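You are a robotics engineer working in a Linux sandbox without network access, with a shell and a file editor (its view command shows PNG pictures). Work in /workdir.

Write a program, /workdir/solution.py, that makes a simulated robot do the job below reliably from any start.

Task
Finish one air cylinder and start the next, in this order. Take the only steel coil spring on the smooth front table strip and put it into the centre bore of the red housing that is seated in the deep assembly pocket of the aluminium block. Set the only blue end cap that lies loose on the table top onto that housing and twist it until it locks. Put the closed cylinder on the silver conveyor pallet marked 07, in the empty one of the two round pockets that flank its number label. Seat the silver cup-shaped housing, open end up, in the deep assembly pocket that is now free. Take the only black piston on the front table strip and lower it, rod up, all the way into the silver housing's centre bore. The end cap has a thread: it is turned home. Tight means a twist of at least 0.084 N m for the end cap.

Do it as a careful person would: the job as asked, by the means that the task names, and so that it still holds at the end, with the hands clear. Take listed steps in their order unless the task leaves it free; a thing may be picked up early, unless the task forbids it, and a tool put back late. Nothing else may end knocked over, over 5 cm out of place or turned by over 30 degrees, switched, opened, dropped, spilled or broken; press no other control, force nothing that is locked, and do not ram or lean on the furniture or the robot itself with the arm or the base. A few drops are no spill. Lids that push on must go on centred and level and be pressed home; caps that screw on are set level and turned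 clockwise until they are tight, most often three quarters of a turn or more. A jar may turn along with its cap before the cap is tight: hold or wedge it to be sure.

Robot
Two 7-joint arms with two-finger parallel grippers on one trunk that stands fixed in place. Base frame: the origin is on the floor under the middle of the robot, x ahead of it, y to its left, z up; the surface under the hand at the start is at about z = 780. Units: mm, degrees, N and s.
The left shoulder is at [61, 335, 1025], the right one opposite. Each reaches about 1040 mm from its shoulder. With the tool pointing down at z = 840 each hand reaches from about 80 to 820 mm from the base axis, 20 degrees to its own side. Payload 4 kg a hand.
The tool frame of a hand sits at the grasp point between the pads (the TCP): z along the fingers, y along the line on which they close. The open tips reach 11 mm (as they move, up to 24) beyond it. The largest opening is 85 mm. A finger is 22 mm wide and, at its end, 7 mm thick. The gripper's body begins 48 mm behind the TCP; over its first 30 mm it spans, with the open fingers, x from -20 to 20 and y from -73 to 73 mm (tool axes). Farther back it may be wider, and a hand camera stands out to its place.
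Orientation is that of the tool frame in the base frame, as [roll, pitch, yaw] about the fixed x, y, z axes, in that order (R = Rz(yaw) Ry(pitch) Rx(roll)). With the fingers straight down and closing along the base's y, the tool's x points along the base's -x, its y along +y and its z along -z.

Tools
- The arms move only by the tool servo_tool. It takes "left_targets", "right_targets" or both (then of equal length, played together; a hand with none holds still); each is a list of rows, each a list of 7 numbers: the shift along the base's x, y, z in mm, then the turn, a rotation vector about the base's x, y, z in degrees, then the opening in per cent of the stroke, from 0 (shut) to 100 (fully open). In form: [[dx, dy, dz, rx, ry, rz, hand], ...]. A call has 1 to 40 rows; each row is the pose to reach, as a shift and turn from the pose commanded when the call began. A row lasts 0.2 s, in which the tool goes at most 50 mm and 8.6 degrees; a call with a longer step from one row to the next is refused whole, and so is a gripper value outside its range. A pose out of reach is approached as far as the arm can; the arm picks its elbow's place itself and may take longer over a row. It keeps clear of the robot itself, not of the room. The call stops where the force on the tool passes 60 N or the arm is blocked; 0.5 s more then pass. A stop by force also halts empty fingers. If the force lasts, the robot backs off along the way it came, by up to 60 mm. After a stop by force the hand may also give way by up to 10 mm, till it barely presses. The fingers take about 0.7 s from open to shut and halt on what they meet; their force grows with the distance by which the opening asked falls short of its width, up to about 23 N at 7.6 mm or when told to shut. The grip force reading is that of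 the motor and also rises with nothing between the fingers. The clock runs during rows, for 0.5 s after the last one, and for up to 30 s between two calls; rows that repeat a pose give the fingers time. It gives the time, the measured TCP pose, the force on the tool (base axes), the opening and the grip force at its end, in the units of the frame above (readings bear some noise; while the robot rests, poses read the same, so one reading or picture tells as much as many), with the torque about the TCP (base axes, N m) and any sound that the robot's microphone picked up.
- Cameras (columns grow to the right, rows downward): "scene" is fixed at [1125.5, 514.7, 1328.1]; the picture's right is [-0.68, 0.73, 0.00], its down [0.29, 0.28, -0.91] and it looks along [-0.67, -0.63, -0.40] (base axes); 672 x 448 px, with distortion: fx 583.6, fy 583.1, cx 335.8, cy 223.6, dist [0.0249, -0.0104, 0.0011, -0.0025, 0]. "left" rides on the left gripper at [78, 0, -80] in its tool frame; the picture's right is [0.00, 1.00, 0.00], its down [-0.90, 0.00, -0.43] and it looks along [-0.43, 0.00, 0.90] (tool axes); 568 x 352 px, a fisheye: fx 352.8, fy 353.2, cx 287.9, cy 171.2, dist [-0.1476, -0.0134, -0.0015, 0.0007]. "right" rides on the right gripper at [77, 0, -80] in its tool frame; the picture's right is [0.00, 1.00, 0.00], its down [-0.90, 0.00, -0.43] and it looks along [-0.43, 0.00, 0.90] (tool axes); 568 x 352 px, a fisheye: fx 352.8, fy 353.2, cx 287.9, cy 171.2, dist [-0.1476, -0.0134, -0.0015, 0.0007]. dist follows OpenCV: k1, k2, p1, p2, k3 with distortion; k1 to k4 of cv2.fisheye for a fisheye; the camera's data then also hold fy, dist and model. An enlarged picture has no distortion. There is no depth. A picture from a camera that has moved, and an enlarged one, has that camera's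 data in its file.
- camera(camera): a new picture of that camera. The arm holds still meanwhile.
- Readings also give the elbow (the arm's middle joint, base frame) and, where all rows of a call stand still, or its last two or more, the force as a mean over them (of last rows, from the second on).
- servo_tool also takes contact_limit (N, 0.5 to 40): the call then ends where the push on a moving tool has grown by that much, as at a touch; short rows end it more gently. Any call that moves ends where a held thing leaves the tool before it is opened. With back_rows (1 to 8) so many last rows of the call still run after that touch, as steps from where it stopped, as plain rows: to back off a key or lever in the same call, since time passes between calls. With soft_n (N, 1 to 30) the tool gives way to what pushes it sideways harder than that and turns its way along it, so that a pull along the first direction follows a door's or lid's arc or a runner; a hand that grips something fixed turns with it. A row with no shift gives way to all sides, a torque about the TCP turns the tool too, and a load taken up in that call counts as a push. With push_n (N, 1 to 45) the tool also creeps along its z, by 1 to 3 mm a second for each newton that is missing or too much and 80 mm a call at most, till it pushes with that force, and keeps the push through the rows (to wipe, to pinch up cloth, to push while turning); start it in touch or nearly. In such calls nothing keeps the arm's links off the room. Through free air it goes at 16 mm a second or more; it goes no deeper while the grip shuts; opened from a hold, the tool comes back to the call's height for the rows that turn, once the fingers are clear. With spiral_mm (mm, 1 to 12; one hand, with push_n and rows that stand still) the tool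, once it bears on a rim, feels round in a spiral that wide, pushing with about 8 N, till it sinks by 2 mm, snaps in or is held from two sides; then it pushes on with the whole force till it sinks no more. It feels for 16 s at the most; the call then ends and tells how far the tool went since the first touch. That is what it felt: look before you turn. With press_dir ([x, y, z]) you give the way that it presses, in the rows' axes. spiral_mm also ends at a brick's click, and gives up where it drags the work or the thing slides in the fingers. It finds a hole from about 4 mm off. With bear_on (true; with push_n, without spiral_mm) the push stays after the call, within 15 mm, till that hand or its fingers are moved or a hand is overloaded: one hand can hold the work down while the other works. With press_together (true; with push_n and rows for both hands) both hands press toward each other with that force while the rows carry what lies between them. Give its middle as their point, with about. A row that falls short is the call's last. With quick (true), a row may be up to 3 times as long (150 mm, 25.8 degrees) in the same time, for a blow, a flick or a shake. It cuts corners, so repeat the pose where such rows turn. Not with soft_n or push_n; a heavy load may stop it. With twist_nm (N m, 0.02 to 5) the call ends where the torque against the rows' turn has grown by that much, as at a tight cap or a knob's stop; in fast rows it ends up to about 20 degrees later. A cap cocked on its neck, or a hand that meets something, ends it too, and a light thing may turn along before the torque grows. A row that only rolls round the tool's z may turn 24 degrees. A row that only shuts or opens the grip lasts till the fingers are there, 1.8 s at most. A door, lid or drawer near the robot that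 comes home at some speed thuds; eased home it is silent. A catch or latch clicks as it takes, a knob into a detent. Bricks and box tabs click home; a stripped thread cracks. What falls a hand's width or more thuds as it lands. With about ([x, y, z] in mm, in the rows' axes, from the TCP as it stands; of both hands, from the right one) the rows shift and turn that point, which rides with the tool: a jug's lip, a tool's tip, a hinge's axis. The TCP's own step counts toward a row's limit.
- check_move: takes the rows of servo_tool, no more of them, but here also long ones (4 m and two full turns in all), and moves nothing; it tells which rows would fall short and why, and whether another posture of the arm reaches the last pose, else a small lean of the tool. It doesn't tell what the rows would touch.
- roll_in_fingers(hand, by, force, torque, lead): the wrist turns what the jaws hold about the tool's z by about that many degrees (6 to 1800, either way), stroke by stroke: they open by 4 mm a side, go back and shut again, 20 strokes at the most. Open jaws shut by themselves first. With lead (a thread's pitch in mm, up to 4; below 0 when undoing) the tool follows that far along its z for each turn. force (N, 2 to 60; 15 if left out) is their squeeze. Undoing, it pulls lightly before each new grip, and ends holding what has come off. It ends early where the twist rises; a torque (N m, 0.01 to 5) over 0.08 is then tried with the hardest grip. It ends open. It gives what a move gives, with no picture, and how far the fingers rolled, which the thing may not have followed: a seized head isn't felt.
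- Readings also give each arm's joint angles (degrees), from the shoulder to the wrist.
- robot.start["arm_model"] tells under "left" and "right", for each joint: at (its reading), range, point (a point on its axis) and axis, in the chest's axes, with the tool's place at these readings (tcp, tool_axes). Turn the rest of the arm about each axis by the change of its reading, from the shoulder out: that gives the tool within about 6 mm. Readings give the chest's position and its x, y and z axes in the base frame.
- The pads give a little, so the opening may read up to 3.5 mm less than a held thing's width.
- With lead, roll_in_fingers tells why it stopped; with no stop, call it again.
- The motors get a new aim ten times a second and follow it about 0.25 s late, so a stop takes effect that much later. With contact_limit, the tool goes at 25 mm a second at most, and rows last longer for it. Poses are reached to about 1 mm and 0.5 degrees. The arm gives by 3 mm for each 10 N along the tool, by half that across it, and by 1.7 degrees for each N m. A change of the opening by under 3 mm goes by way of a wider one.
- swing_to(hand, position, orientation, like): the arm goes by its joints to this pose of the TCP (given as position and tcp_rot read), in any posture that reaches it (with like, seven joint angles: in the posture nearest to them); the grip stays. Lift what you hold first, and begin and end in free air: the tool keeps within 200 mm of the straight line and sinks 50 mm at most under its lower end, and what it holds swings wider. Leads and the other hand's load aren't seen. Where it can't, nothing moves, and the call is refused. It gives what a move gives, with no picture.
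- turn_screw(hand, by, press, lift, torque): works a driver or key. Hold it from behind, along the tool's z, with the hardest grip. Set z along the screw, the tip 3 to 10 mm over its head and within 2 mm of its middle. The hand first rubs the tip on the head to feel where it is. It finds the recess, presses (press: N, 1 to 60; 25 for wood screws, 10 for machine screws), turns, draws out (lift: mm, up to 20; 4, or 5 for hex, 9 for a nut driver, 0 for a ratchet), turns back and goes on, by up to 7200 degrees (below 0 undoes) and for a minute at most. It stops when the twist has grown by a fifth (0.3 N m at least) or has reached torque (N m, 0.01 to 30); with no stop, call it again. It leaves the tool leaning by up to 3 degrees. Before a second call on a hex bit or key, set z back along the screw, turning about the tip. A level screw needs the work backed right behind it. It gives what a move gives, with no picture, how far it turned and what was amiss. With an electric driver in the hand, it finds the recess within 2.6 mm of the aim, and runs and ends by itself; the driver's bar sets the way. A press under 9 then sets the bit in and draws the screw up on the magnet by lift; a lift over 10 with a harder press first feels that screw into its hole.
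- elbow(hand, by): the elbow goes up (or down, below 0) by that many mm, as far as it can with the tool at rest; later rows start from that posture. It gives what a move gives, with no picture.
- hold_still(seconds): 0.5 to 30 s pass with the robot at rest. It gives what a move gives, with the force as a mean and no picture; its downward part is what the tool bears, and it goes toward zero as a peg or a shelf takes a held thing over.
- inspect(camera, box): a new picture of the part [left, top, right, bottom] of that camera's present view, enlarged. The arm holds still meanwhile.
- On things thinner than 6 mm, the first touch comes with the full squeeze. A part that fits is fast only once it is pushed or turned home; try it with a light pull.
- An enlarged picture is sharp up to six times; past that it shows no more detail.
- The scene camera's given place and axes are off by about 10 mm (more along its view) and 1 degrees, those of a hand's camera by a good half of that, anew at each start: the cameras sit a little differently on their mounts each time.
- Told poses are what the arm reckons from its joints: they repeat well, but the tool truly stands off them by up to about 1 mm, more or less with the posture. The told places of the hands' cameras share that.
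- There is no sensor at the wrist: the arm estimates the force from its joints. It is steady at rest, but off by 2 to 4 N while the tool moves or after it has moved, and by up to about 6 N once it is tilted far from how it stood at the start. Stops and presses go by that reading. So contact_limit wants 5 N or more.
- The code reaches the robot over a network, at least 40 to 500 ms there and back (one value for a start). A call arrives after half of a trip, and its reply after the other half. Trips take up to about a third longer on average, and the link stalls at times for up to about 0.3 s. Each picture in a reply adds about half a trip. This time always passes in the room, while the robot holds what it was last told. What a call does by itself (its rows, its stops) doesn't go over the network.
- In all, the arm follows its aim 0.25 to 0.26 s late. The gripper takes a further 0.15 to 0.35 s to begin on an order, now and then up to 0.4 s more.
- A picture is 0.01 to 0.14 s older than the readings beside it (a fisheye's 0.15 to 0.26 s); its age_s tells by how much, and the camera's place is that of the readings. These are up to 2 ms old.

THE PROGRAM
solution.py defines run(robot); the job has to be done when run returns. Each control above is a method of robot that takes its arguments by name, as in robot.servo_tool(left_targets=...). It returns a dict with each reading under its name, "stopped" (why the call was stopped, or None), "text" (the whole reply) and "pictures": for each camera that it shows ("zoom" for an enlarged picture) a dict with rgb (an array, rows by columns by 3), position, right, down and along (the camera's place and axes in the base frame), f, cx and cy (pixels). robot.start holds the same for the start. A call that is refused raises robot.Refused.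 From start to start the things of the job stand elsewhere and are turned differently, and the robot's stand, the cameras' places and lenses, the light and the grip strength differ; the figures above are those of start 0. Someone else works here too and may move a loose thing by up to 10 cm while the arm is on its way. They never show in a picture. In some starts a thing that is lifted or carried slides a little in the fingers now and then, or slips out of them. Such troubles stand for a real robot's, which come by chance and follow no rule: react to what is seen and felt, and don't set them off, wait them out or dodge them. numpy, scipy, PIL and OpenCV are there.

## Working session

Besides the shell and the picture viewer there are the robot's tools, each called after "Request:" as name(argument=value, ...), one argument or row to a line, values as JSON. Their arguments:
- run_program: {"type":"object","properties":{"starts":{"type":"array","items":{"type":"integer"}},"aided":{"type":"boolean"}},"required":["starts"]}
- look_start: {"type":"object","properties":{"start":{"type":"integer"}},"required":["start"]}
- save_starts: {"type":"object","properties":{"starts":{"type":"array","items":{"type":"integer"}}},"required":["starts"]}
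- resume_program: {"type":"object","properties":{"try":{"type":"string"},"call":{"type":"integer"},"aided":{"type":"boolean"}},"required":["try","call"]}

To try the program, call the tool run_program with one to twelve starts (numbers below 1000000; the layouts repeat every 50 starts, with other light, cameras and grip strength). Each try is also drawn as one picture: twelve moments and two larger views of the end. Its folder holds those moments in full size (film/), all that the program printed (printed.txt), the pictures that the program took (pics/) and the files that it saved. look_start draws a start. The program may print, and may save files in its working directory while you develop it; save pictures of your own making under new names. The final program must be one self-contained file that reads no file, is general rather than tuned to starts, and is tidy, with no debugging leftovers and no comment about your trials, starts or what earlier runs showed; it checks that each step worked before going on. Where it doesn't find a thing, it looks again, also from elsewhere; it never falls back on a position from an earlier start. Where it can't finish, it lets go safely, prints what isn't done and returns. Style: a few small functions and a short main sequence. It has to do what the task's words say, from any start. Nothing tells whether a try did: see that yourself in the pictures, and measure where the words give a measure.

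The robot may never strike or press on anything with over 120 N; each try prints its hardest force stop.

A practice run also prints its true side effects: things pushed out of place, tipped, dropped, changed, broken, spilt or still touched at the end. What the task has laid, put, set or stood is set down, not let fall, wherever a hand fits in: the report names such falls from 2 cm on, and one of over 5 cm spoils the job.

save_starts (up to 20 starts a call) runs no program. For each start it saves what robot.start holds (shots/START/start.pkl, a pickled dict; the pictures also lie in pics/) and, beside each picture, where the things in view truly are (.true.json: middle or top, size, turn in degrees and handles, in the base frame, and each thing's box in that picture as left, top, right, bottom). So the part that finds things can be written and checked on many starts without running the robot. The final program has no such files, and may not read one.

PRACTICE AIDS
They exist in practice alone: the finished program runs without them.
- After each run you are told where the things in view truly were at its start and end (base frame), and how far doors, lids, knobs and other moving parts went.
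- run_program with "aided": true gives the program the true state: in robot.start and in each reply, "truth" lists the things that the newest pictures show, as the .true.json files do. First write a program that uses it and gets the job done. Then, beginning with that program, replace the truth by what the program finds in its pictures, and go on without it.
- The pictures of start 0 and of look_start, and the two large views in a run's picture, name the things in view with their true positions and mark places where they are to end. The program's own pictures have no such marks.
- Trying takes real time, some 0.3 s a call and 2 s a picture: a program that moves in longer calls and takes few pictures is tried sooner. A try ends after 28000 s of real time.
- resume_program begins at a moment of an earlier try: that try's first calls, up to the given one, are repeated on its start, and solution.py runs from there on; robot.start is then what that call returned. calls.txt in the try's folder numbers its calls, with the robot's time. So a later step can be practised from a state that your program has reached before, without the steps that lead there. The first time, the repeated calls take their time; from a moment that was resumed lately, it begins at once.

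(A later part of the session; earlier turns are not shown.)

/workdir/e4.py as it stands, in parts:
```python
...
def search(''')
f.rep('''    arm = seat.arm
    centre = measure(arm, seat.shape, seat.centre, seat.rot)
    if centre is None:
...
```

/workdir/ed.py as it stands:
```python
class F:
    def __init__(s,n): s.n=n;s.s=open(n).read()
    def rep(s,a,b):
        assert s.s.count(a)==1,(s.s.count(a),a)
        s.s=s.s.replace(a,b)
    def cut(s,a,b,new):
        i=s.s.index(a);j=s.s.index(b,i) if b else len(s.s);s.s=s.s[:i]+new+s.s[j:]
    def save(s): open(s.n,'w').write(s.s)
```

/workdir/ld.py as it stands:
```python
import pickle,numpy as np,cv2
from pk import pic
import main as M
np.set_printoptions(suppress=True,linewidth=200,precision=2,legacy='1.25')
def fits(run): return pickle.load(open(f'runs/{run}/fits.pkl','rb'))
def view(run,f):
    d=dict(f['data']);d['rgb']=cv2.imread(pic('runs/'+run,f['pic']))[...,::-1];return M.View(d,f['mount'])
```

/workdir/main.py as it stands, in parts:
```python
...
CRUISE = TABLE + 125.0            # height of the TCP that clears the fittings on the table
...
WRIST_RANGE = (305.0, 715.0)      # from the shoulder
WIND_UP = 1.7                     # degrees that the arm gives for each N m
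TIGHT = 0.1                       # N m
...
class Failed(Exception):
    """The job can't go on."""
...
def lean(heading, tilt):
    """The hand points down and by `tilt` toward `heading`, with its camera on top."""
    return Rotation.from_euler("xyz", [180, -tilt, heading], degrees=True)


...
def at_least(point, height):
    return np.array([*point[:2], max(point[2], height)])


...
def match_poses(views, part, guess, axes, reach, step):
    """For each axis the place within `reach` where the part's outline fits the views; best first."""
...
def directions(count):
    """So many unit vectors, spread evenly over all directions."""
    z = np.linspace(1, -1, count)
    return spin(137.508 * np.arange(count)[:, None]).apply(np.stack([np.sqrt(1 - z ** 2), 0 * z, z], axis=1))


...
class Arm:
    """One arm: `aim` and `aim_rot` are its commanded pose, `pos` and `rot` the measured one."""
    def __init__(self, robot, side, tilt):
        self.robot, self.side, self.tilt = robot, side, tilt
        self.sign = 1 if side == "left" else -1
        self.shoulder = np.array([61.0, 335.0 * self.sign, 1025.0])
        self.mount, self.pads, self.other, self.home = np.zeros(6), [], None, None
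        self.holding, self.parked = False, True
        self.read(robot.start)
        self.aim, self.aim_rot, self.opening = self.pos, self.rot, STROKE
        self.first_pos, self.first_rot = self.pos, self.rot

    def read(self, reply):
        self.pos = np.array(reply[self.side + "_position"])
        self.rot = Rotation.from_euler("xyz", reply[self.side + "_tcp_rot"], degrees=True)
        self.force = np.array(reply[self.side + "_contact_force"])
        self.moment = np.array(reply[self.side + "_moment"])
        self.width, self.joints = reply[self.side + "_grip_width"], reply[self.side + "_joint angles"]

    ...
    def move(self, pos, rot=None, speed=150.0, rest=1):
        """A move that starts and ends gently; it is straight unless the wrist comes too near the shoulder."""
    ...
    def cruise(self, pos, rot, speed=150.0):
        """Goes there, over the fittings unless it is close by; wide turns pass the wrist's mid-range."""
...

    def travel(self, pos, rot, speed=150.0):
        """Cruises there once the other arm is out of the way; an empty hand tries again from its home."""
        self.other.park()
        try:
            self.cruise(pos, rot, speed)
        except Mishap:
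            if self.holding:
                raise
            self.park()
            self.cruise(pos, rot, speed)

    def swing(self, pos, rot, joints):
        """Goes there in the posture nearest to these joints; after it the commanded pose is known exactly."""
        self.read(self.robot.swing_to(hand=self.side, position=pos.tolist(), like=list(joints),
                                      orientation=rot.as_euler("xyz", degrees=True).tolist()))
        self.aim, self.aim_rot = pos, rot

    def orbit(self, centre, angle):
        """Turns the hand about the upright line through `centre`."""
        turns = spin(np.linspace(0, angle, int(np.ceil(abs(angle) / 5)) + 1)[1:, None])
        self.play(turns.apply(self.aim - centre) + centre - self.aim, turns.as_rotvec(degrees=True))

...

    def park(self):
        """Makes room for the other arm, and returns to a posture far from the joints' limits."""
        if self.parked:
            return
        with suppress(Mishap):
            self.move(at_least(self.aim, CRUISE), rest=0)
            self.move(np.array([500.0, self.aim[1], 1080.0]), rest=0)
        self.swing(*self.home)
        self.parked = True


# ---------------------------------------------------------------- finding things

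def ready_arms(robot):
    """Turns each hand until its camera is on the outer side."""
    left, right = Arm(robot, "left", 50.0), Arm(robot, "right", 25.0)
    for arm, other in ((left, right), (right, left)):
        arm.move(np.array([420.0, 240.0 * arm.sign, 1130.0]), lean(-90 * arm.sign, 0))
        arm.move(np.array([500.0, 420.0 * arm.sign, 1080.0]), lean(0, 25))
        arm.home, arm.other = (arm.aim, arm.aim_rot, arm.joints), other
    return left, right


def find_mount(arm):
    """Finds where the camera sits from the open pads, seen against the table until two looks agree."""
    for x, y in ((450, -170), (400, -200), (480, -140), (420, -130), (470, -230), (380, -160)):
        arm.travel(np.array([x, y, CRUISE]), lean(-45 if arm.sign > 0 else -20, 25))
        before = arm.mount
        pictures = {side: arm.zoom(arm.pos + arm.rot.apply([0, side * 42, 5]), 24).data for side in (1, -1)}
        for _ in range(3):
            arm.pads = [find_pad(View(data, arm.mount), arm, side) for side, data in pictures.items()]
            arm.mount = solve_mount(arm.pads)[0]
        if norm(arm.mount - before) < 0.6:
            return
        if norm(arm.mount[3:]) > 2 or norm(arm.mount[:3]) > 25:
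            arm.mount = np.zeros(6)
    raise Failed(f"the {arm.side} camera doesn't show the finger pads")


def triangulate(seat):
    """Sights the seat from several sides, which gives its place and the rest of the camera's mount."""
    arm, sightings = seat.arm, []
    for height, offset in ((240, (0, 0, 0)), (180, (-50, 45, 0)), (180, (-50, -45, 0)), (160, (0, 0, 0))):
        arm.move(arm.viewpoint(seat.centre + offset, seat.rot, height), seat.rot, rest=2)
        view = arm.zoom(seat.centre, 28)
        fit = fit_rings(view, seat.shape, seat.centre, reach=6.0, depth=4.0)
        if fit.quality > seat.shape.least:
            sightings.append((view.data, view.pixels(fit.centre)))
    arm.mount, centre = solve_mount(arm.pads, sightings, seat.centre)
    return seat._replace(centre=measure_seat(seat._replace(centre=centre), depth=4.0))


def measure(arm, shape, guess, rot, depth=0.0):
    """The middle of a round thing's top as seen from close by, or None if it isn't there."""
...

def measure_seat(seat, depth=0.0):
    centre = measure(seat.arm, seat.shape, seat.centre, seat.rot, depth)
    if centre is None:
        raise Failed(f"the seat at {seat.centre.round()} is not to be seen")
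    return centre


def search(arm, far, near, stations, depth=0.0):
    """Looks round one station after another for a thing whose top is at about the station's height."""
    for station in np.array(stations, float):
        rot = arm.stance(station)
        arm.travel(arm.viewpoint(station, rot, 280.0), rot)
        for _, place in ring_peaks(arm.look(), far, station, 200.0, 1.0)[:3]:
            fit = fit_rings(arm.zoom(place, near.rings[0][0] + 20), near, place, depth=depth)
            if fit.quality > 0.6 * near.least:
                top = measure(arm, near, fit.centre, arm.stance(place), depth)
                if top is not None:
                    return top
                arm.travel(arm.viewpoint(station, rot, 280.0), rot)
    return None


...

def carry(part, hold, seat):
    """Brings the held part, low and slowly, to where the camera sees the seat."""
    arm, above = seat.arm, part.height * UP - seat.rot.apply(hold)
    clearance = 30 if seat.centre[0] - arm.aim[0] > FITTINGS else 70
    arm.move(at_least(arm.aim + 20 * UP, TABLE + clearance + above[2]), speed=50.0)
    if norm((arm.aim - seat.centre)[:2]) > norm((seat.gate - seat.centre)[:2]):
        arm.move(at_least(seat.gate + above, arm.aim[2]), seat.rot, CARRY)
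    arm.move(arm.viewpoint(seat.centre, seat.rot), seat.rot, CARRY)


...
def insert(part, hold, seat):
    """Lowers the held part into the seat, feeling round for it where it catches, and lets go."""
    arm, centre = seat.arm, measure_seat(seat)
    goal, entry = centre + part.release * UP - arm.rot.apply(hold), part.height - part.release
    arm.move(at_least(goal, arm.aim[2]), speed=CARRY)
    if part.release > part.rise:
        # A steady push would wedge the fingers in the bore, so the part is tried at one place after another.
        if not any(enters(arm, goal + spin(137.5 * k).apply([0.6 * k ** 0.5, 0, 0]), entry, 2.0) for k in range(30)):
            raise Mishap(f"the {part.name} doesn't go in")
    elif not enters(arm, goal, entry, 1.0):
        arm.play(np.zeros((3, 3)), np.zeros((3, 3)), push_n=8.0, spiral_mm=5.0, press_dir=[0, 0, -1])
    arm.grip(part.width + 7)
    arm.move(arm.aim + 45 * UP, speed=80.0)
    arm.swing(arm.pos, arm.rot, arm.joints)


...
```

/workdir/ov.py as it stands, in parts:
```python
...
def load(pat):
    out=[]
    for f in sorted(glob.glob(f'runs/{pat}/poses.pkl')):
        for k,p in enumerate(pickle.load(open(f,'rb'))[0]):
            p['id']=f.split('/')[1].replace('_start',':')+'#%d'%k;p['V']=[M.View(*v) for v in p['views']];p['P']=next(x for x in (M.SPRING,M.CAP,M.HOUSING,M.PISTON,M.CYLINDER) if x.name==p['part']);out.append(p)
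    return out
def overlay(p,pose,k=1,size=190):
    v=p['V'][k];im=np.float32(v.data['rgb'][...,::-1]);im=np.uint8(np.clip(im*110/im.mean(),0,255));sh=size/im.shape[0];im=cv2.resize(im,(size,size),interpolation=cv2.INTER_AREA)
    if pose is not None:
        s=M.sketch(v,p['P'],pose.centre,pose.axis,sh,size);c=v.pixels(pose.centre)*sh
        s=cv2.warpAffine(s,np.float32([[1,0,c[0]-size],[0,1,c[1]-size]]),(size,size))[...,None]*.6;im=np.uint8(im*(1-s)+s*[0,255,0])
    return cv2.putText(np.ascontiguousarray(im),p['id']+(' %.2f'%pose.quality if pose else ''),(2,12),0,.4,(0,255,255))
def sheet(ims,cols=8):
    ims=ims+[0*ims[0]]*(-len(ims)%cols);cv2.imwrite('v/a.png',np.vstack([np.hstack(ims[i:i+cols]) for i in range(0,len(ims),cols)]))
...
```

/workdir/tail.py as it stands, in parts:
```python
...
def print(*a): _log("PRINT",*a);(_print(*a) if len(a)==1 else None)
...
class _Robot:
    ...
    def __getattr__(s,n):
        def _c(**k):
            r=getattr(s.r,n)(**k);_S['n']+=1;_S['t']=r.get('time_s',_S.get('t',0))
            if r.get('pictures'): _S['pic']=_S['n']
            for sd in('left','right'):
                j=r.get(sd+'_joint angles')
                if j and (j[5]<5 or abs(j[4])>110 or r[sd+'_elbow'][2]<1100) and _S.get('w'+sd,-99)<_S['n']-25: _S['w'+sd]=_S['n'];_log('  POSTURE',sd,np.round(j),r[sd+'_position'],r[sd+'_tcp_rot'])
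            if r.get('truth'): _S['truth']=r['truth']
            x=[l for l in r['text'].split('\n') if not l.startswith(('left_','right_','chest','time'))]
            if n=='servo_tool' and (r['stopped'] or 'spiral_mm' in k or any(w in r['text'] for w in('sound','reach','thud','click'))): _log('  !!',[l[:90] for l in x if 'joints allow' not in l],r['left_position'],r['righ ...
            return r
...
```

```bash
cd /workdir && cat > e8.py <<'EOF'
from ed import F
f=F('main.py')
f.cut("    def travel(","    def orbit(",'''    def travel(self, pos, rot, speed=150.0):
        """Cruises there once the other arm is away; if stopped or flipped over, an empty hand starts anew."""
        self.other.park()
        if not self.holding:
            with suppress(Mishap):
                self.cruise(pos, rot, speed)
                if self.joints[1] > 0 and abs(self.joints[4]) < 120:
                    return
            self.park()
        self.cruise(pos, rot, speed)

    def reset(self):
        """Takes up the usual posture where the hand is; after it the commanded pose is known exactly."""
        self.aim, self.aim_rot = self.pos, self.rot
        with suppress(self.robot.Refused):
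            self.read(self.robot.swing_to(hand=self.side, position=self.pos.tolist(), like=POSTURE,
                                          orientation=self.rot.as_euler("xyz", degrees=True).tolist()))

''')
f.cut("    def park(","def find_mount(",'''    def park(self):
        """Makes room for the other arm."""
        if self.parked:
            return
        with suppress(Mishap):
            self.move(at_least(self.aim, CRUISE), rest=0)
            self.move(np.array([self.home[0], self.aim[1], self.home[2]]), rest=0)
            self.cruise(self.home, lean(0, 0))
        self.reset()
        self.parked = True


# ---------------------------------------------------------------- finding things

def ready_arms(robot):
    """Turns each hand, by the outer side, until its camera is in front."""
    left, right = Arm(robot, "left", 50.0), Arm(robot, "right", 25.0)
    left.other, right.other = right, left
    for arm in (left, right):
        arm.move(np.array([420.0, 240.0 * arm.sign, 1130.0]), lean(-90 * arm.sign, 0))
        arm.park()
    return left, right


''')
f.rep('''        self.mount, self.pads, self.other, self.home = np.zeros(6), [], None, None
        self.holding, self.parked = False, True
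''','''        self.home = np.array([500.0, 420.0 * self.sign, 1080.0])
        self.mount, self.pads, self.other = np.zeros(6), [], None
        self.holding, self.parked = False, False
''')
f.rep("WIND_UP = 1.7 ","POSTURE = [0, 30, 0, 80, 0, 70, 0]        # joint angles with the elbow up and the wrist in mid-range\nWIND_UP = 1.7 ")
f.rep("    arm.swing(arm.pos, arm.rot, arm.joints)\n","")
f.rep("return seat._replace(centre=measure_seat(seat._replace(centre=centre), depth=4.0))","return measure_seat(seat._replace(centre=centre))")
f.cut("def measure_seat(","def search(",'''def measure_seat(seat):
    centre = measure(seat.arm, seat.shape, seat.centre, seat.rot, 4.0)
    if centre is None:
        raise Failed(f"the seat at {seat.centre.round()} is not to be seen")
    return seat._replace(centre=centre)


''')
f.rep('''    arm, centre = seat.arm, measure_seat(seat)
    goal, entry = centre +''','''    arm = seat.arm
    goal, entry = seat.centre +''')
f.rep('''            carry(part, hold, seat)
''','''            carry(part, hold, seat)
            seat = measure_seat(seat)
''')
f.save()
f=F('tail.py')
f.rep("(j[5]<5 or","(j[5]<-5 or j[1]<3 or")
f.save()
EOF
python3 e8.py; cat > t13.py <<'EOF'
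from ov import *
D=[p for p in load('028_start13') if p['id'].endswith('#1')];p=D[0];print(p['guess'],p['truth'])
c=np.array(p['truth']['centre']);step=np.sqrt(40)/4.5
r=M.match_poses(p['V'],p['P'],c,[a for a in M.directions(300) if a[2]<-.9],8,step)[0];print(r)
r2=M.match_poses(p['V'],p['P'],p['guess'],M.directions(300),32,step)[0];print(r2)
sheet([overlay(p,q,k) for q in (r,r2) for k in range(4)])
EOF
python3 t13.py
```

```text
[ 669.53 -191.22  795.  ] {'name': 'cylinder housing', 'centre': [650.0, -186.0, 793.0], 'size': [40.0, 40.0, 25.0], 'yaw': 80.0, 'tilt': 178, 'foot_top_z': [780.0, 807.0]}
Pose(centre=array([ 651.84, -181.35,  793.43]), axis=array([ 0.19,  0.26, -0.95]), score=16.039726, quality=0.32925)
Pose(centre=array([ 689.54, -203.55,  791.11]), axis=array([-0.95,  0.1 , -0.3 ]), score=18.098135, quality=0.35819215)
```

View /workdir/v/a.png

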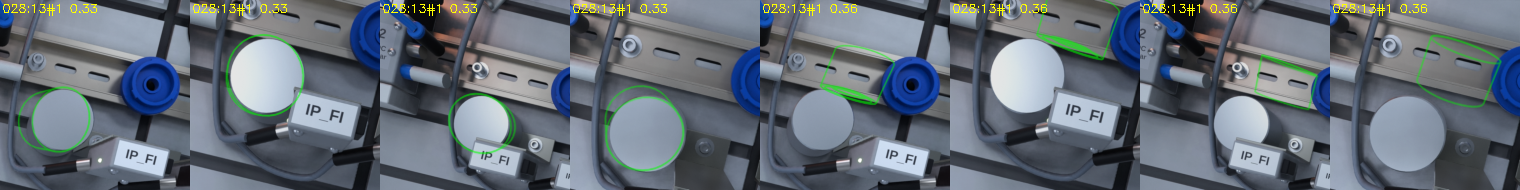

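```bash
cd /workdir; ls; wc -l main.py; sed -n 1,460p main.py
```

```text
base.py
cal.py
dbg.py
drops.py
e1.py
e2.py
e3.py
e4.py
e5.py
e6.py
e7.py
e8.py
ed.py
ex1.py
ex10.py
ex11.py
ex12.py
ex13.py
ex2.py
ex3.py
ex4.py
ex5.py
ex6.py
ex7.py
ex8.py
ex9.py
exc.py
go.py
hm.npz
hm.py
ld.py
lg.sh
lib.py
lst.py
lst2.py
main.py
main_v1.py
main_v2.py
mont.py
ov.py
pics
pk.py
runs
shots
solution.py
st.py
start0
t1.py
t10.py
t11.py
t12.py
t13.py
t2.py
t3.py
t4.py
t5.py
t6.py
t7.py
t8.py
t9.py
tail.py
tw.py
v
914 main.py
"""Closes one air cylinder, sets it on pallet 07 and starts the next one.

Every part and every seat is round, so each is found by its circular edges in a hand camera's
picture. The hands lean forward, which lengthens their reach and turns their cameras downward.
Units: mm, degrees, N.
"""
from collections import namedtuple
from contextlib import suppress
from itertools import product

import cv2
import numpy as np
from scipy.ndimage import maximum_filter
from scipy.optimize import least_squares, minimize
from scipy.spatial.transform import Rotation

UP = np.array([0.0, 0.0, 1.0])
TABLE = 780.0
CRUISE = TABLE + 125.0            # height of the TCP that clears the fittings on the table
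FITTINGS = 290.0                  # they stand this far in front of the block; then the smooth strip begins
STROKE = 85.0
CARRY = 60.0                      # mm/s
CAMERA = np.array([77.0, 0.0, -80.0])     # in the tool frame
WRIST = np.array([0.0, 0.0, -309.5])
UPPER_ARM, FOREARM = 421.0, 314.0
WRIST_RANGE = (305.0, 715.0)      # from the shoulder
POSTURE = [0, 30, 0, 80, 0, 70, 0]        # joint angles with the elbow up and the wrist in mid-range
WIND_UP = 1.7                     # degrees that the arm gives for each N m
TIGHT = 0.1                       # N m

# A ring is an edge: (radius, height over the thing's top, +1 / -1 / 0 where the tone
# rises / falls / changes either way outward). A fit counts from the quality `least` on.
Shape = namedtuple("Shape", "tone rings least")
RED_RIM = Shape("red", [(20.0, -0.5, -1), (16.55, -0.5, 1), (12.22, -1.9, -1), (10.22, -1.9, 1)], 0.5)
SILVER_RIM = Shape("grey", [(20.0, -0.5, 0), (19.5, 0.0, 0), (17.05, 0.0, 0), (16.55, -0.5, 0),
                            (12.22, -1.9, 0), (11.85, -1.5, 0), (10.65, -1.5, 0), (10.22, -1.9, 0)], 0.4)
BLUE_DISC = Shape("blue", [(20.0, -0.5, -1), (4.46, -0.5, 1)], 0.6)
BLACK_DISC = Shape("grey", [(9.7, -18.0, 1)], 0.6)
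COILS = Shape("grey", [(7.5, -1, 0), (6.6, -1, 0), (7.5, -8, 0), (6.6, -8, 0), (6.6, -16, 0)], 0.35)
SPECK = Shape("texture", [(10.0, -8.0, -1)], 0.0)
POCKET = Shape("grey", [(21.25, 0.0, 1), (20.75, -0.5, 1)], 0.5)

# far, near: its looks from high up and from close by; tone: what tells it from the clutter
# width, bite: where the pads grip it when it stands, and how far down
# waist, tilts: how far under its top they grip it when it has fallen, and the hand's leans to right it
# rise, release: its top over its seat when it is home, and when it is let go
# body: its outline as cylinders (radius, lower end, upper end), from the bottom up
Part = namedtuple("Part", "name far near tone height width bite waist tilts rise release body")
SPRING = Part("spring", SPECK, COILS, "colour", 17.0, 15.0, 11.0, 8.5, (-18, 60), -1.0, 12.5,
              [(7.05, z, z) for z in np.linspace(-16.5, -0.5, 6)])
CAP = Part("end cap", BLUE_DISC, BLUE_DISC, "hue", 8.0, 40.0, 7.0, 2.0, (-26, 74), 4.3, 4.3,
           [(4.6, -5, -5), (13.0, -8, -8), (16.0, -8, -4), (20.0, -4, 0), (4.6, -1, -1)])
CYLINDER = Part("closed cylinder", BLUE_DISC, BLUE_DISC, "hue", 29.3, 40.0, 13.5, 12.0, (-18, 60), 25.3, 25.3,
                [(20.0, -29.3, -4), (20.0, -4, 0), (4.6, -1, -1)])
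HOUSING = Part("silver housing", SILVER_RIM, SILVER_RIM, "colour", 25.0, 40.0, 10.0, 9.0, (-18, 60), 12.0, 12.0,
               [(20.0, -25, 0), (16.8, 0, 0), (12.0, -1.5, -1.5), (10.4, -1.5, -1.5)])
PISTON = Part("piston", BLACK_DISC, BLACK_DISC, "colour", 21.0, 8.0, 10.0, 3.5, (0, 66), -1.0, 11.5,
              [(9.7, -21, -17.5), (4.0, -17.5, 0)])

POCKETS_BY_LABEL = [(59.5, 13.5, 0.0), (-59.5, 13.5, 0.0)]
# Places to look down on: for a part in the base frame; for a lost one from the block and from the pallet's pocket.
OVER_STRIP = [(430, -130), (430, -300), (430, 0), (300, -130), (300, -300), (600, -130), (600, -300)]
OVER_FITTINGS = [(720, -220), (720, -100), (600, -220)]
OVER_TABLE = [(-490, 110), (-410, 75), (-290, 75), (-170, 75), (-50, 75),
              (-50, -75), (-170, -75), (-290, -75), (-400, -260), (-410, -75)]
OVER_PALLET = [(-70, -50), (-70, 50), (0, 0)]

Fit = namedtuple("Fit", "centre quality")
Pose = namedtuple("Pose", "centre axis score quality")
Seat = namedtuple("Seat", "arm shape centre rot gate")
# Where a lost part is looked for: a free spot to stand it up on, and how the area looked before.
Area = namedtuple("Area", "arm stations spot heading views", defaults=[None])


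class Failed(Exception):
    """The job can't go on."""


class Mishap(Failed):
    """One attempt went wrong; another may work."""


def norm(vector):
    return float(np.linalg.norm(vector))


def blur(image, sigma):
    return cv2.GaussianBlur(image, (0, 0), sigma)


def spin(angle):
    return Rotation.from_euler("z", angle, degrees=True)


def lean(heading, tilt):
    """The hand points down and by `tilt` toward `heading`, with its camera on top."""
    return Rotation.from_euler("xyz", [180, -tilt, heading], degrees=True)


def grid(centre, half, step, axes=np.eye(3)):
    ticks = np.arange(-half, half + step / 2, step)
    return centre + ticks[:, None, None] * axes[:, 0] + ticks[None, :, None] * axes[:, 1]


def heading_of(vector):
    return np.degrees(np.arctan2(vector[1], vector[0]))


def slant_of(vector):
    return np.degrees(np.arctan2(norm(vector[:2]), vector[2]))


def apart(first, second):
    return np.degrees((first * second.inv()).magnitude())


def at_least(point, height):
    return np.array([*point[:2], max(point[2], height)])


def peaks(votes, places, least=-1.0):
    """The (votes, place) pairs of the local maxima, best first."""
    peak = (votes == maximum_filter(votes, 25)) & (votes > least)
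    return sorted(zip(votes[peak], places[peak]), key=lambda pair: -pair[0])


def girth(part):
    return 2 * max(radius for radius, *_ in part.body)


def extent(part, axis, direction):
    """The part's size along that direction."""
    along = min(abs(axis @ direction), 1.0)
    return along * part.height + np.sqrt(1 - along ** 2) * girth(part)


def tip_reach(opening):
    """How far the pads reach beyond the TCP."""
    return 24.3 - 55.5 * (1 - np.sqrt(1 - (opening / 114.3 - 0.094) ** 2))


# ---------------------------------------------------------------- pictures

class View:
    """A picture and its camera; `mount` (shift, turn) corrects the camera's told pose."""

    def __init__(self, data, mount):
        self.data = data
        told = np.stack([data["right"], data["down"], data["along"]], axis=1)
        self.eye = data["position"] + told @ mount[:3]
        self.axes = told @ Rotation.from_rotvec(mount[3:], degrees=True).as_matrix()
        self.focal = np.array([data["f"], data.get("fy", data["f"])])
        self.middle = np.array([data["cx"], data["cy"]])
        self.angles = np.linspace(0.0, 1.25, 2000)
        if data.get("model") == "fisheye":
            self.radii = self.angles * np.polyval([*data["dist"][::-1], 1.0], self.angles ** 2)
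        else:
            self.radii = np.tan(self.angles)

    def pixels(self, points):
        local = (points - self.eye) @ self.axes
        aside = np.hypot(local[..., 0], local[..., 1]) + 1e-9
        radius = np.interp(np.arctan2(aside, local[..., 2]), self.angles, self.radii)
        return self.middle + self.focal * local[..., :2] * (radius / aside)[..., None]

    def ray(self, pixel):
        flat = (pixel - self.middle) / self.focal
        angle = np.interp(norm(flat), self.radii, self.angles)
        return self.axes @ [*(flat / (norm(flat) + 1e-9) * np.sin(angle)), np.cos(angle)]

    def scale(self, point):
        """Pixels to the mm at that point."""
        return self.focal[0] / norm(point - self.eye)

    def tone(self, name):
        red, green, blue = np.moveaxis(self.data["rgb"].astype(np.float32), -1, 0)
        grey = (red + green + blue) / 3
        if name in ("colour", "hue"):
            logs = np.log(np.dstack([red, green, blue]) + 20)
            return logs if name == "colour" else logs - logs.mean(axis=2, keepdims=True)
        if name == "texture":
            return 20 * blur(np.minimum(abs(blur(grey, 0.7) - blur(grey, 1.5)), 3), 2.5)
        return {"grey": grey, "red": red - green, "blue": blue - red}[name]

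    def sample(self, image, points):
        at = self.pixels(points).astype(np.float32)
        return cv2.remap(image, at[..., 0], at[..., 1], cv2.INTER_LINEAR, borderMode=cv2.BORDER_REPLICATE)


def ring_peaks(view, shape, centre, reach, step):
    """The (score, place) pairs, best first, where the edges round a place match the shape."""
    margin = int(shape.rings[0][0] / step) + 3
    half = (int(reach / step) + margin) * step
    offset = np.mgrid[-margin:margin + 1, -margin:margin + 1]
    distance = np.hypot(*offset) + 1e-9
    outward = (offset[0] + 1j * offset[1]) / distance
    image = blur(view.tone(shape.tone), 0.9 * step * view.scale(centre))
    votes = 0.0
    for radius, rise, sign in shape.rings:
        gx, gy = np.gradient(view.sample(image, grid(centre + rise * UP, half, step)))
        size = np.hypot(gx, gy) + 1e-6
        order = 1 if sign else 2
        field = ((gx + 1j * gy) / size) ** order * size / (size + 2 * np.median(size) + 0.3)
        weight = np.exp(-0.5 * ((distance - radius / step) / 0.7) ** 2)
        kernel = outward ** order * weight / weight.sum() * (sign or 1) / len(shape.rings)
        for part in (np.real, np.imag):
            votes = votes + cv2.filter2D(np.float32(part(field)), -1, np.float32(part(kernel)))
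    inner = np.s_[margin:-margin, margin:-margin]
    return peaks(votes[inner], grid(centre, half, step)[inner])


def fit_rings(view, shape, guess, reach=10.0, depth=0.0):
    """Fits the level shape within `reach` of the guess and `depth` of its height."""
    seeds = [ring_peaks(view, shape, guess + rise * UP, reach, 0.25)[0]
             for rise in np.linspace(-depth, depth, 2 * int(depth / 5) + 3)[1:-1]]
    start = max(seeds, key=lambda seed: seed[0])[1]
    sight = (view.eye - start) / (view.eye - start)[2]
    spokes = spin(np.arange(0, 360, 2.4)[:, None]).apply([1.0, 0.0, 0.0])
    radius, rise, sign = np.array(shape.rings).T[:, :, None]
    edge = radius[..., None] * spokes + rise[..., None] * UP
    ways = np.array([[1.0, 0.0, 0.0], [0.0, 1.0, 0.0], 5 * sight])[:3 if depth else 2]

    def contrast(centre, across):
        return view.sample(image, centre + edge + across) - view.sample(image, centre + edge - across)

    def cost(centre):
        step = contrast(centre, width * spokes)
        return -np.mean(np.where(sign, sign * step, abs(step)) / np.sqrt(abs(step) + 3))

    best = start
    for width in (0.3, 0.1, 0.1):
        image = blur(view.tone(shape.tone), 0.8 * width * view.scale(start))
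        best = min((best + (start[2] - best[2] + d) * sight for d in np.arange(-depth, depth + 0.1, 0.25)), key=cost)
        options = {"initial_simplex": width * np.eye(len(ways) + 1, len(ways), -1), "xatol": 0.005, "fatol": 1.0}
        best += minimize(lambda q: cost(best + q @ ways), 0 * ways[:, 0], method="Nelder-Mead", options=options).x @ ways
    step, stray = contrast(best, width * spokes), contrast(best, width * np.cross(UP, spokes))
    agree = np.where(sign, sign * step, abs(step) - abs(stray))
    return Fit(best, np.mean(agree / (abs(step) + abs(stray) + 1.5)))


def find_pad(view, arm, side):
    """Matches the outline of one black finger pad: (picture, pixel, the place that it shows)."""
    end = tip_reach(arm.width)
    edge = [(6 + 5 * np.cos(a), end - 5 + 5 * np.sin(a)) for a in np.linspace(0, np.pi / 2, 7)]
    corners = [(way * x, side * (arm.width / 2 + y), z)
               for x, z in edge + [(11.0, end - 37.0)] for way in (1, -1) for y in (0.0, 1.6)]
    place = arm.pos + arm.rot.apply([0.0, side * arm.width / 2, end - 5.0])
    outline = view.pixels(arm.pos + arm.rot.apply(corners)) - view.pixels(place)
    anchor = np.ceil(-outline.min(axis=0)).astype(int) + 2
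    mask = np.zeros(np.ceil(outline.max(axis=0) + anchor + 3).astype(int)[::-1] * 4, np.uint8)
    cv2.fillConvexPoly(mask, cv2.convexHull(np.round((outline + anchor) * 4 + 1.5).astype(np.int32)), 255)
    mask = cv2.resize(mask, None, fx=0.25, fy=0.25, interpolation=cv2.INTER_AREA).astype(np.float32)
    bend = cv2.Laplacian(blur(np.log(view.tone("grey") + 40), 1.5), cv2.CV_32F)
    score = cv2.filter2D(bend, -1, mask, anchor=tuple(map(int, anchor)), borderType=cv2.BORDER_CONSTANT)
    return view.data, np.array(cv2.minMaxLoc(score)[3], float), place


def solve_mount(pads, sightings=(), landmark=np.zeros(3)):
    """The camera's mount, and a landmark's place, from the pads and sightings of that landmark."""
    def misfit(q):
        errors = [q[3:6] * 0.1, (q[6:] - landmark) * 0.01]
        for data, pixel, place in [*pads, *[(*sighting, q[6:]) for sighting in sightings]]:
            view = View(data, q[:6])
            errors.append(np.cross(view.ray(pixel), place - view.eye))
        return np.concatenate(errors)

    return np.split(least_squares(misfit, [0.0] * 6 + list(landmark)).x, [6])


def draw_label(step):
    """The label of pallet 07, with `step` mm to the pixel; it reads along the first index."""
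    label = np.full((130, 500), 255, np.uint8)
    arrow = np.array([(0, -22), (30, -22), (30, -50), (70, 0), (30, 50), (30, 22), (0, 22)])
    cv2.fillPoly(label, [arrow + (tail, 65) for tail in (20, 100, 330, 410)], 0)
    cv2.ellipse(label, (214, 65), (22, 37), 0, 0, 360, 0, 15)
    cv2.polylines(label, [np.array([(260, 29), (306, 29), (284, 68), (275, 102)])], False, 0, 15)
    return cv2.resize(np.float32(label[::-1].T), None, fx=0.1 / step, fy=0.1 / step, interpolation=cv2.INTER_AREA)


def match_label(view, guess, half, step, turns, rises):
    """The best match of that label: its middle, its turn and the likeness of its worse digit."""
    image, label, matches = view.tone("grey"), draw_label(step), []
    sight = (view.eye - guess) / (view.eye - guess)[2]
    digits = [np.s_[int(first / step):int((first + 7) / step)] for first in (18, 25)]
    for turn, rise in product(turns, rises):
        places = grid(guess + rise * sight, half, step, spin(turn).as_matrix())
        plan = view.sample(image, places)
        _, score, _, (j, i) = cv2.minMaxLoc(cv2.matchTemplate(plan, label, cv2.TM_CCOEFF_NORMED))
        box = np.s_[i:i + label.shape[0], j:j + label.shape[1]]
        likeness = min(cv2.matchTemplate(plan[box][d], label[d], cv2.TM_CCOEFF_NORMED).item() for d in digits)
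        matches.append((score, places[box].mean(axis=(0, 1)), turn, likeness))
    return max(matches, key=lambda match: match[0])[1:]


def novelty(before, after, part):
    """For each pixel, the share of its detail that an earlier picture from the same place lacks."""
    flow = cv2.calcOpticalFlowFarneback(after.tone("grey"), before.tone("grey"), None, 0.5, 3, 61, 3, 5, 1.1, 0)
    source = flow + np.dstack(np.indices(flow.shape[:2], np.float32)[::-1])
    old, new = (blur(tone, 0.8) - blur(tone, girth(part) / 6) for tone in (before.tone(part.tone), after.tone(part.tone)))
    old = cv2.remap(old, source, None, cv2.INTER_CUBIC, borderMode=cv2.BORDER_REPLICATE)
    return blur(np.sum(new * (new - old), axis=2), 2.5) / (blur(np.sum(old ** 2 + new ** 2, axis=2), 2.5) + 0.001)


def new_places(befores, afters, centre, part):
    """The (score, place) pairs, best first, where the views agree that something new lies."""
    places = np.stack([grid(centre + rise * UP, 340, 2.0) for rise in range(5, 70, 10)])
    votes, weights = np.zeros(places.shape[:3]), 0.3
    for before, after in zip(befores, afters):
        image = blur(novelty(before, after, part), girth(part) / 3)
        focus = cv2.createHanningWindow(image.shape[::-1], cv2.CV_32F)
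        seen = np.stack([after.sample(np.dstack([image * focus, focus]), level) for level in places])
        votes, weights = votes + seen[..., 0], weights + seen[..., 1]
    return peaks(votes / weights, places, 0.2)


def edges(image):
    """At each pixel the cosine and sine of twice the edge's angle, times its strength, and that strength."""
    gy, gx = np.gradient(np.atleast_3d(blur(image, 0.8)), axis=(0, 1))
    return np.dstack([np.sum(g, axis=2) for g in (gx * gx - gy * gy, 2 * gx * gy, gx * gx + gy * gy)])


def sketch(view, part, centre, axis, shrink, half):
    """A line drawing of the part in that pose, round the middle of a square picture."""
    side = np.cross(axis, np.eye(3)[np.argmin(abs(axis))])
    spokes = Rotation.from_rotvec(np.arange(0, 360, 10)[:, None] * axis, degrees=True).apply(side / norm(side))
    canvas = np.zeros((2 * half + 1, 2 * half + 1), np.uint8)
    way = 1 if axis @ (view.eye - centre) > 0 else -1
    for radius, *ends in part.body[::way]:
        rings = centre + radius * spokes + (np.array(ends)[::way, None, None] + part.height / 2) * axis
        rings = np.int32(16 * ((view.pixels(rings) - view.pixels(centre)) * shrink + half))
        hull = rings[1] if ends[0] == ends[1] else cv2.convexHull(rings.reshape(-1, 2))
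        if ends[0] != ends[1]:
            cv2.fillConvexPoly(canvas, hull, 0, shift=4)
        cv2.polylines(canvas, [hull, rings[1]], True, 255, 1, cv2.LINE_AA, shift=4)
    return np.float32(canvas) / 255


def match_poses(views, part, guess, axes, reach, step):
    """For each axis the place within `reach` where the part's outline fits the views; best first."""
    ticks = np.arange(-reach, reach + step / 2, step)
    places = np.concatenate([grid(guess + rise * UP, reach, step) for rise in ticks])
    half = int(np.hypot(girth(part), part.height) / 2 / step) + 5
    levels, poses = [], []
    for view in views:
        shrink, field = 1 / (step * view.scale(guess)), blur(edges(view.tone(part.tone)), 1.2)
        field = cv2.resize(field[..., :2] / (field[..., 2:] + 3e-4), None, None, shrink, shrink, cv2.INTER_AREA)
        field = cv2.copyMakeBorder(field, half, half, half, half, cv2.BORDER_CONSTANT)
        levels.append((view, shrink, field, np.float32((view.pixels(places) + 0.5) * shrink - 0.5)))
    for axis in axes:
        votes, length = 0.0, 0.0
        for view, shrink, field, pixels in levels:
            drawn = edges(sketch(view, part, guess, axis, shrink, half))
            votes = votes + cv2.remap(cv2.matchTemplate(field, drawn[..., :2], cv2.TM_CCORR), pixels, None, cv2.INTER_LINEAR)
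            length += np.hypot(drawn[..., 0], drawn[..., 1]).sum()
        poses.append(Pose(places.reshape(-1, 3)[votes.argmax()], axis, votes.max() - 0.2 * length, votes.max() / length))
    return sorted(poses, key=lambda pose: -pose.score)


def directions(count):
    """So many unit vectors, spread evenly over all directions."""
    z = np.linspace(1, -1, count)
    return spin(137.508 * np.arange(count)[:, None]).apply(np.stack([np.sqrt(1 - z ** 2), 0 * z, z], axis=1))


def fit_pose(views, part, guess):
    """The middle and the axis of a part, from coarse to fine; only a wide one can lie upside down."""
    step = np.sqrt(girth(part)) / 4.5
    axes = [axis for axis in directions(300) if part.width > 30 or slant_of(axis) < 125]
    poses = match_poses(views, part, guess, axes, 12 + girth(part) / 2, step)
    for count, keep in ((2000, 6), (15000, 1)):
        axes, step = directions(count), step / 1.7
        poses = [match_poses(views, part, pose.centre, axes[np.argsort(axes @ pose.axis)[-20:]], 6 * step, step)[0]
                 for pose in poses[:keep]]
        poses.sort(key=lambda pose: -pose.score)
    return poses[0]


# ---------------------------------------------------------------- arms

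class Arm:
    """One arm: `aim` and `aim_rot` are its commanded pose, `pos` and `rot` the measured one."""

    def __init__(self, robot, side, tilt):
        self.robot, self.side, self.tilt = robot, side, tilt
        self.sign = 1 if side == "left" else -1
        self.shoulder = np.array([61.0, 335.0 * self.sign, 1025.0])
        self.home = np.array([500.0, 420.0 * self.sign, 1080.0])
        self.mount, self.pads, self.other = np.zeros(6), [], None
        self.holding, self.parked = False, False
        self.read(robot.start)
        self.aim, self.aim_rot, self.opening = self.pos, self.rot, STROKE
        self.first_pos, self.first_rot = self.pos, self.rot

    def read(self, reply):
        self.pos = np.array(reply[self.side + "_position"])
        self.rot = Rotation.from_euler("xyz", reply[self.side + "_tcp_rot"], degrees=True)
        self.force = np.array(reply[self.side + "_contact_force"])
        self.moment = np.array(reply[self.side + "_moment"])
        self.width, self.joints = reply[self.side + "_grip_width"], reply[self.side + "_joint angles"]

    def play(self, shifts, turns, **options):
        """Runs these rows and tells why they stopped, if they did."""
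        rows = [[*map(float, s), *map(float, t), self.opening / STROKE * 100] for s, t in zip(shifts, turns)]
        reply = self.robot.servo_tool(**{self.side + "_targets": rows}, **options)
        self.read(reply)
        self.aim = self.aim + shifts[-1]
        self.aim_rot = Rotation.from_rotvec(turns[-1], degrees=True) * self.aim_rot
        stopped = reply["stopped"] or ("out of reach" if "out of reach" in reply["text"] else None)
        if stopped:
            self.aim, self.aim_rot = self.pos, self.rot
        return stopped

    def move(self, pos, rot=None, speed=150.0, rest=1):
        """A move that starts and ends gently; it is straight unless the wrist comes too near the shoulder."""
        rot = self.aim_rot if rot is None else rot
        shift, turn = pos - self.aim, (rot * self.aim_rot.inv()).as_rotvec(degrees=True)
        if not rest and norm(shift) + norm(turn) < 0.01:
            return
        count = int(norm(shift) / (0.2 * speed) + norm(turn) / 5.4) + 1
        shares = (1 - np.cos(np.pi * np.minimum(np.arange(1, count + rest + 1) / count, 1)))[:, None] / 2
        rots = Rotation.from_rotvec(shares * turn, degrees=True) * self.aim_rot
        places = self.aim + shares * shift
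        wrists = places + rots.apply(WRIST) - self.shoulder
        places += wrists * np.maximum((WRIST_RANGE[0] - 25) / np.linalg.norm(wrists, axis=1, keepdims=True) - 1, 0)
        for rows in np.array_split(range(len(places)), len(places) // 40 + 1):
            stopped = self.play(places[rows] - self.aim, (rots[rows] * self.aim_rot.inv()).as_rotvec(degrees=True))
            if stopped and "left the tool" in stopped and not self.holding:
                return self.move(pos, rot, speed, rest)
            if stopped:
                raise Mishap(stopped.split(";")[0])

    def lower(self, drop):
        """Goes down slowly, and tells whether it got there without a touch."""
        count = min(int(drop / 4) + 1, 40)
        return not self.play(np.linspace(0, -drop * UP, count + 1)[1:], np.zeros((count, 3)), contact_limit=8.0)

    def cruise(self, pos, rot, speed=150.0):
        """Goes there, over the fittings unless it is close by; wide turns pass the wrist's mid-range."""
        self.parked = False
        turning = apart(self.aim_rot, rot) > 30
        if turning or norm((pos - self.aim)[:2]) > 100:
            self.move(at_least(self.aim, CRUISE), speed=speed, rest=0)
            middle = self.neutral(self.aim, 0.0 if self.reaches(self.aim, self.neutral(self.aim)) else 25.0)
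            if turning and apart(self.aim_rot, middle) + apart(rot, middle) > 160:
                self.move(self.aim, middle, rest=0)
            self.move(at_least(pos, CRUISE), rot, speed, rest=0)
        self.move(pos, rot, speed, rest=2)

    def travel(self, pos, rot, speed=150.0):
        """Cruises there once the other arm is away; if stopped or flipped over, an empty hand starts anew."""
        self.other.park()
        if not self.holding:
            with suppress(Mishap):
                self.cruise(pos, rot, speed)
                if self.joints[1] > 0 and abs(self.joints[4]) < 120:
                    return
            self.park()
        self.cruise(pos, rot, speed)

    def reset(self):
```

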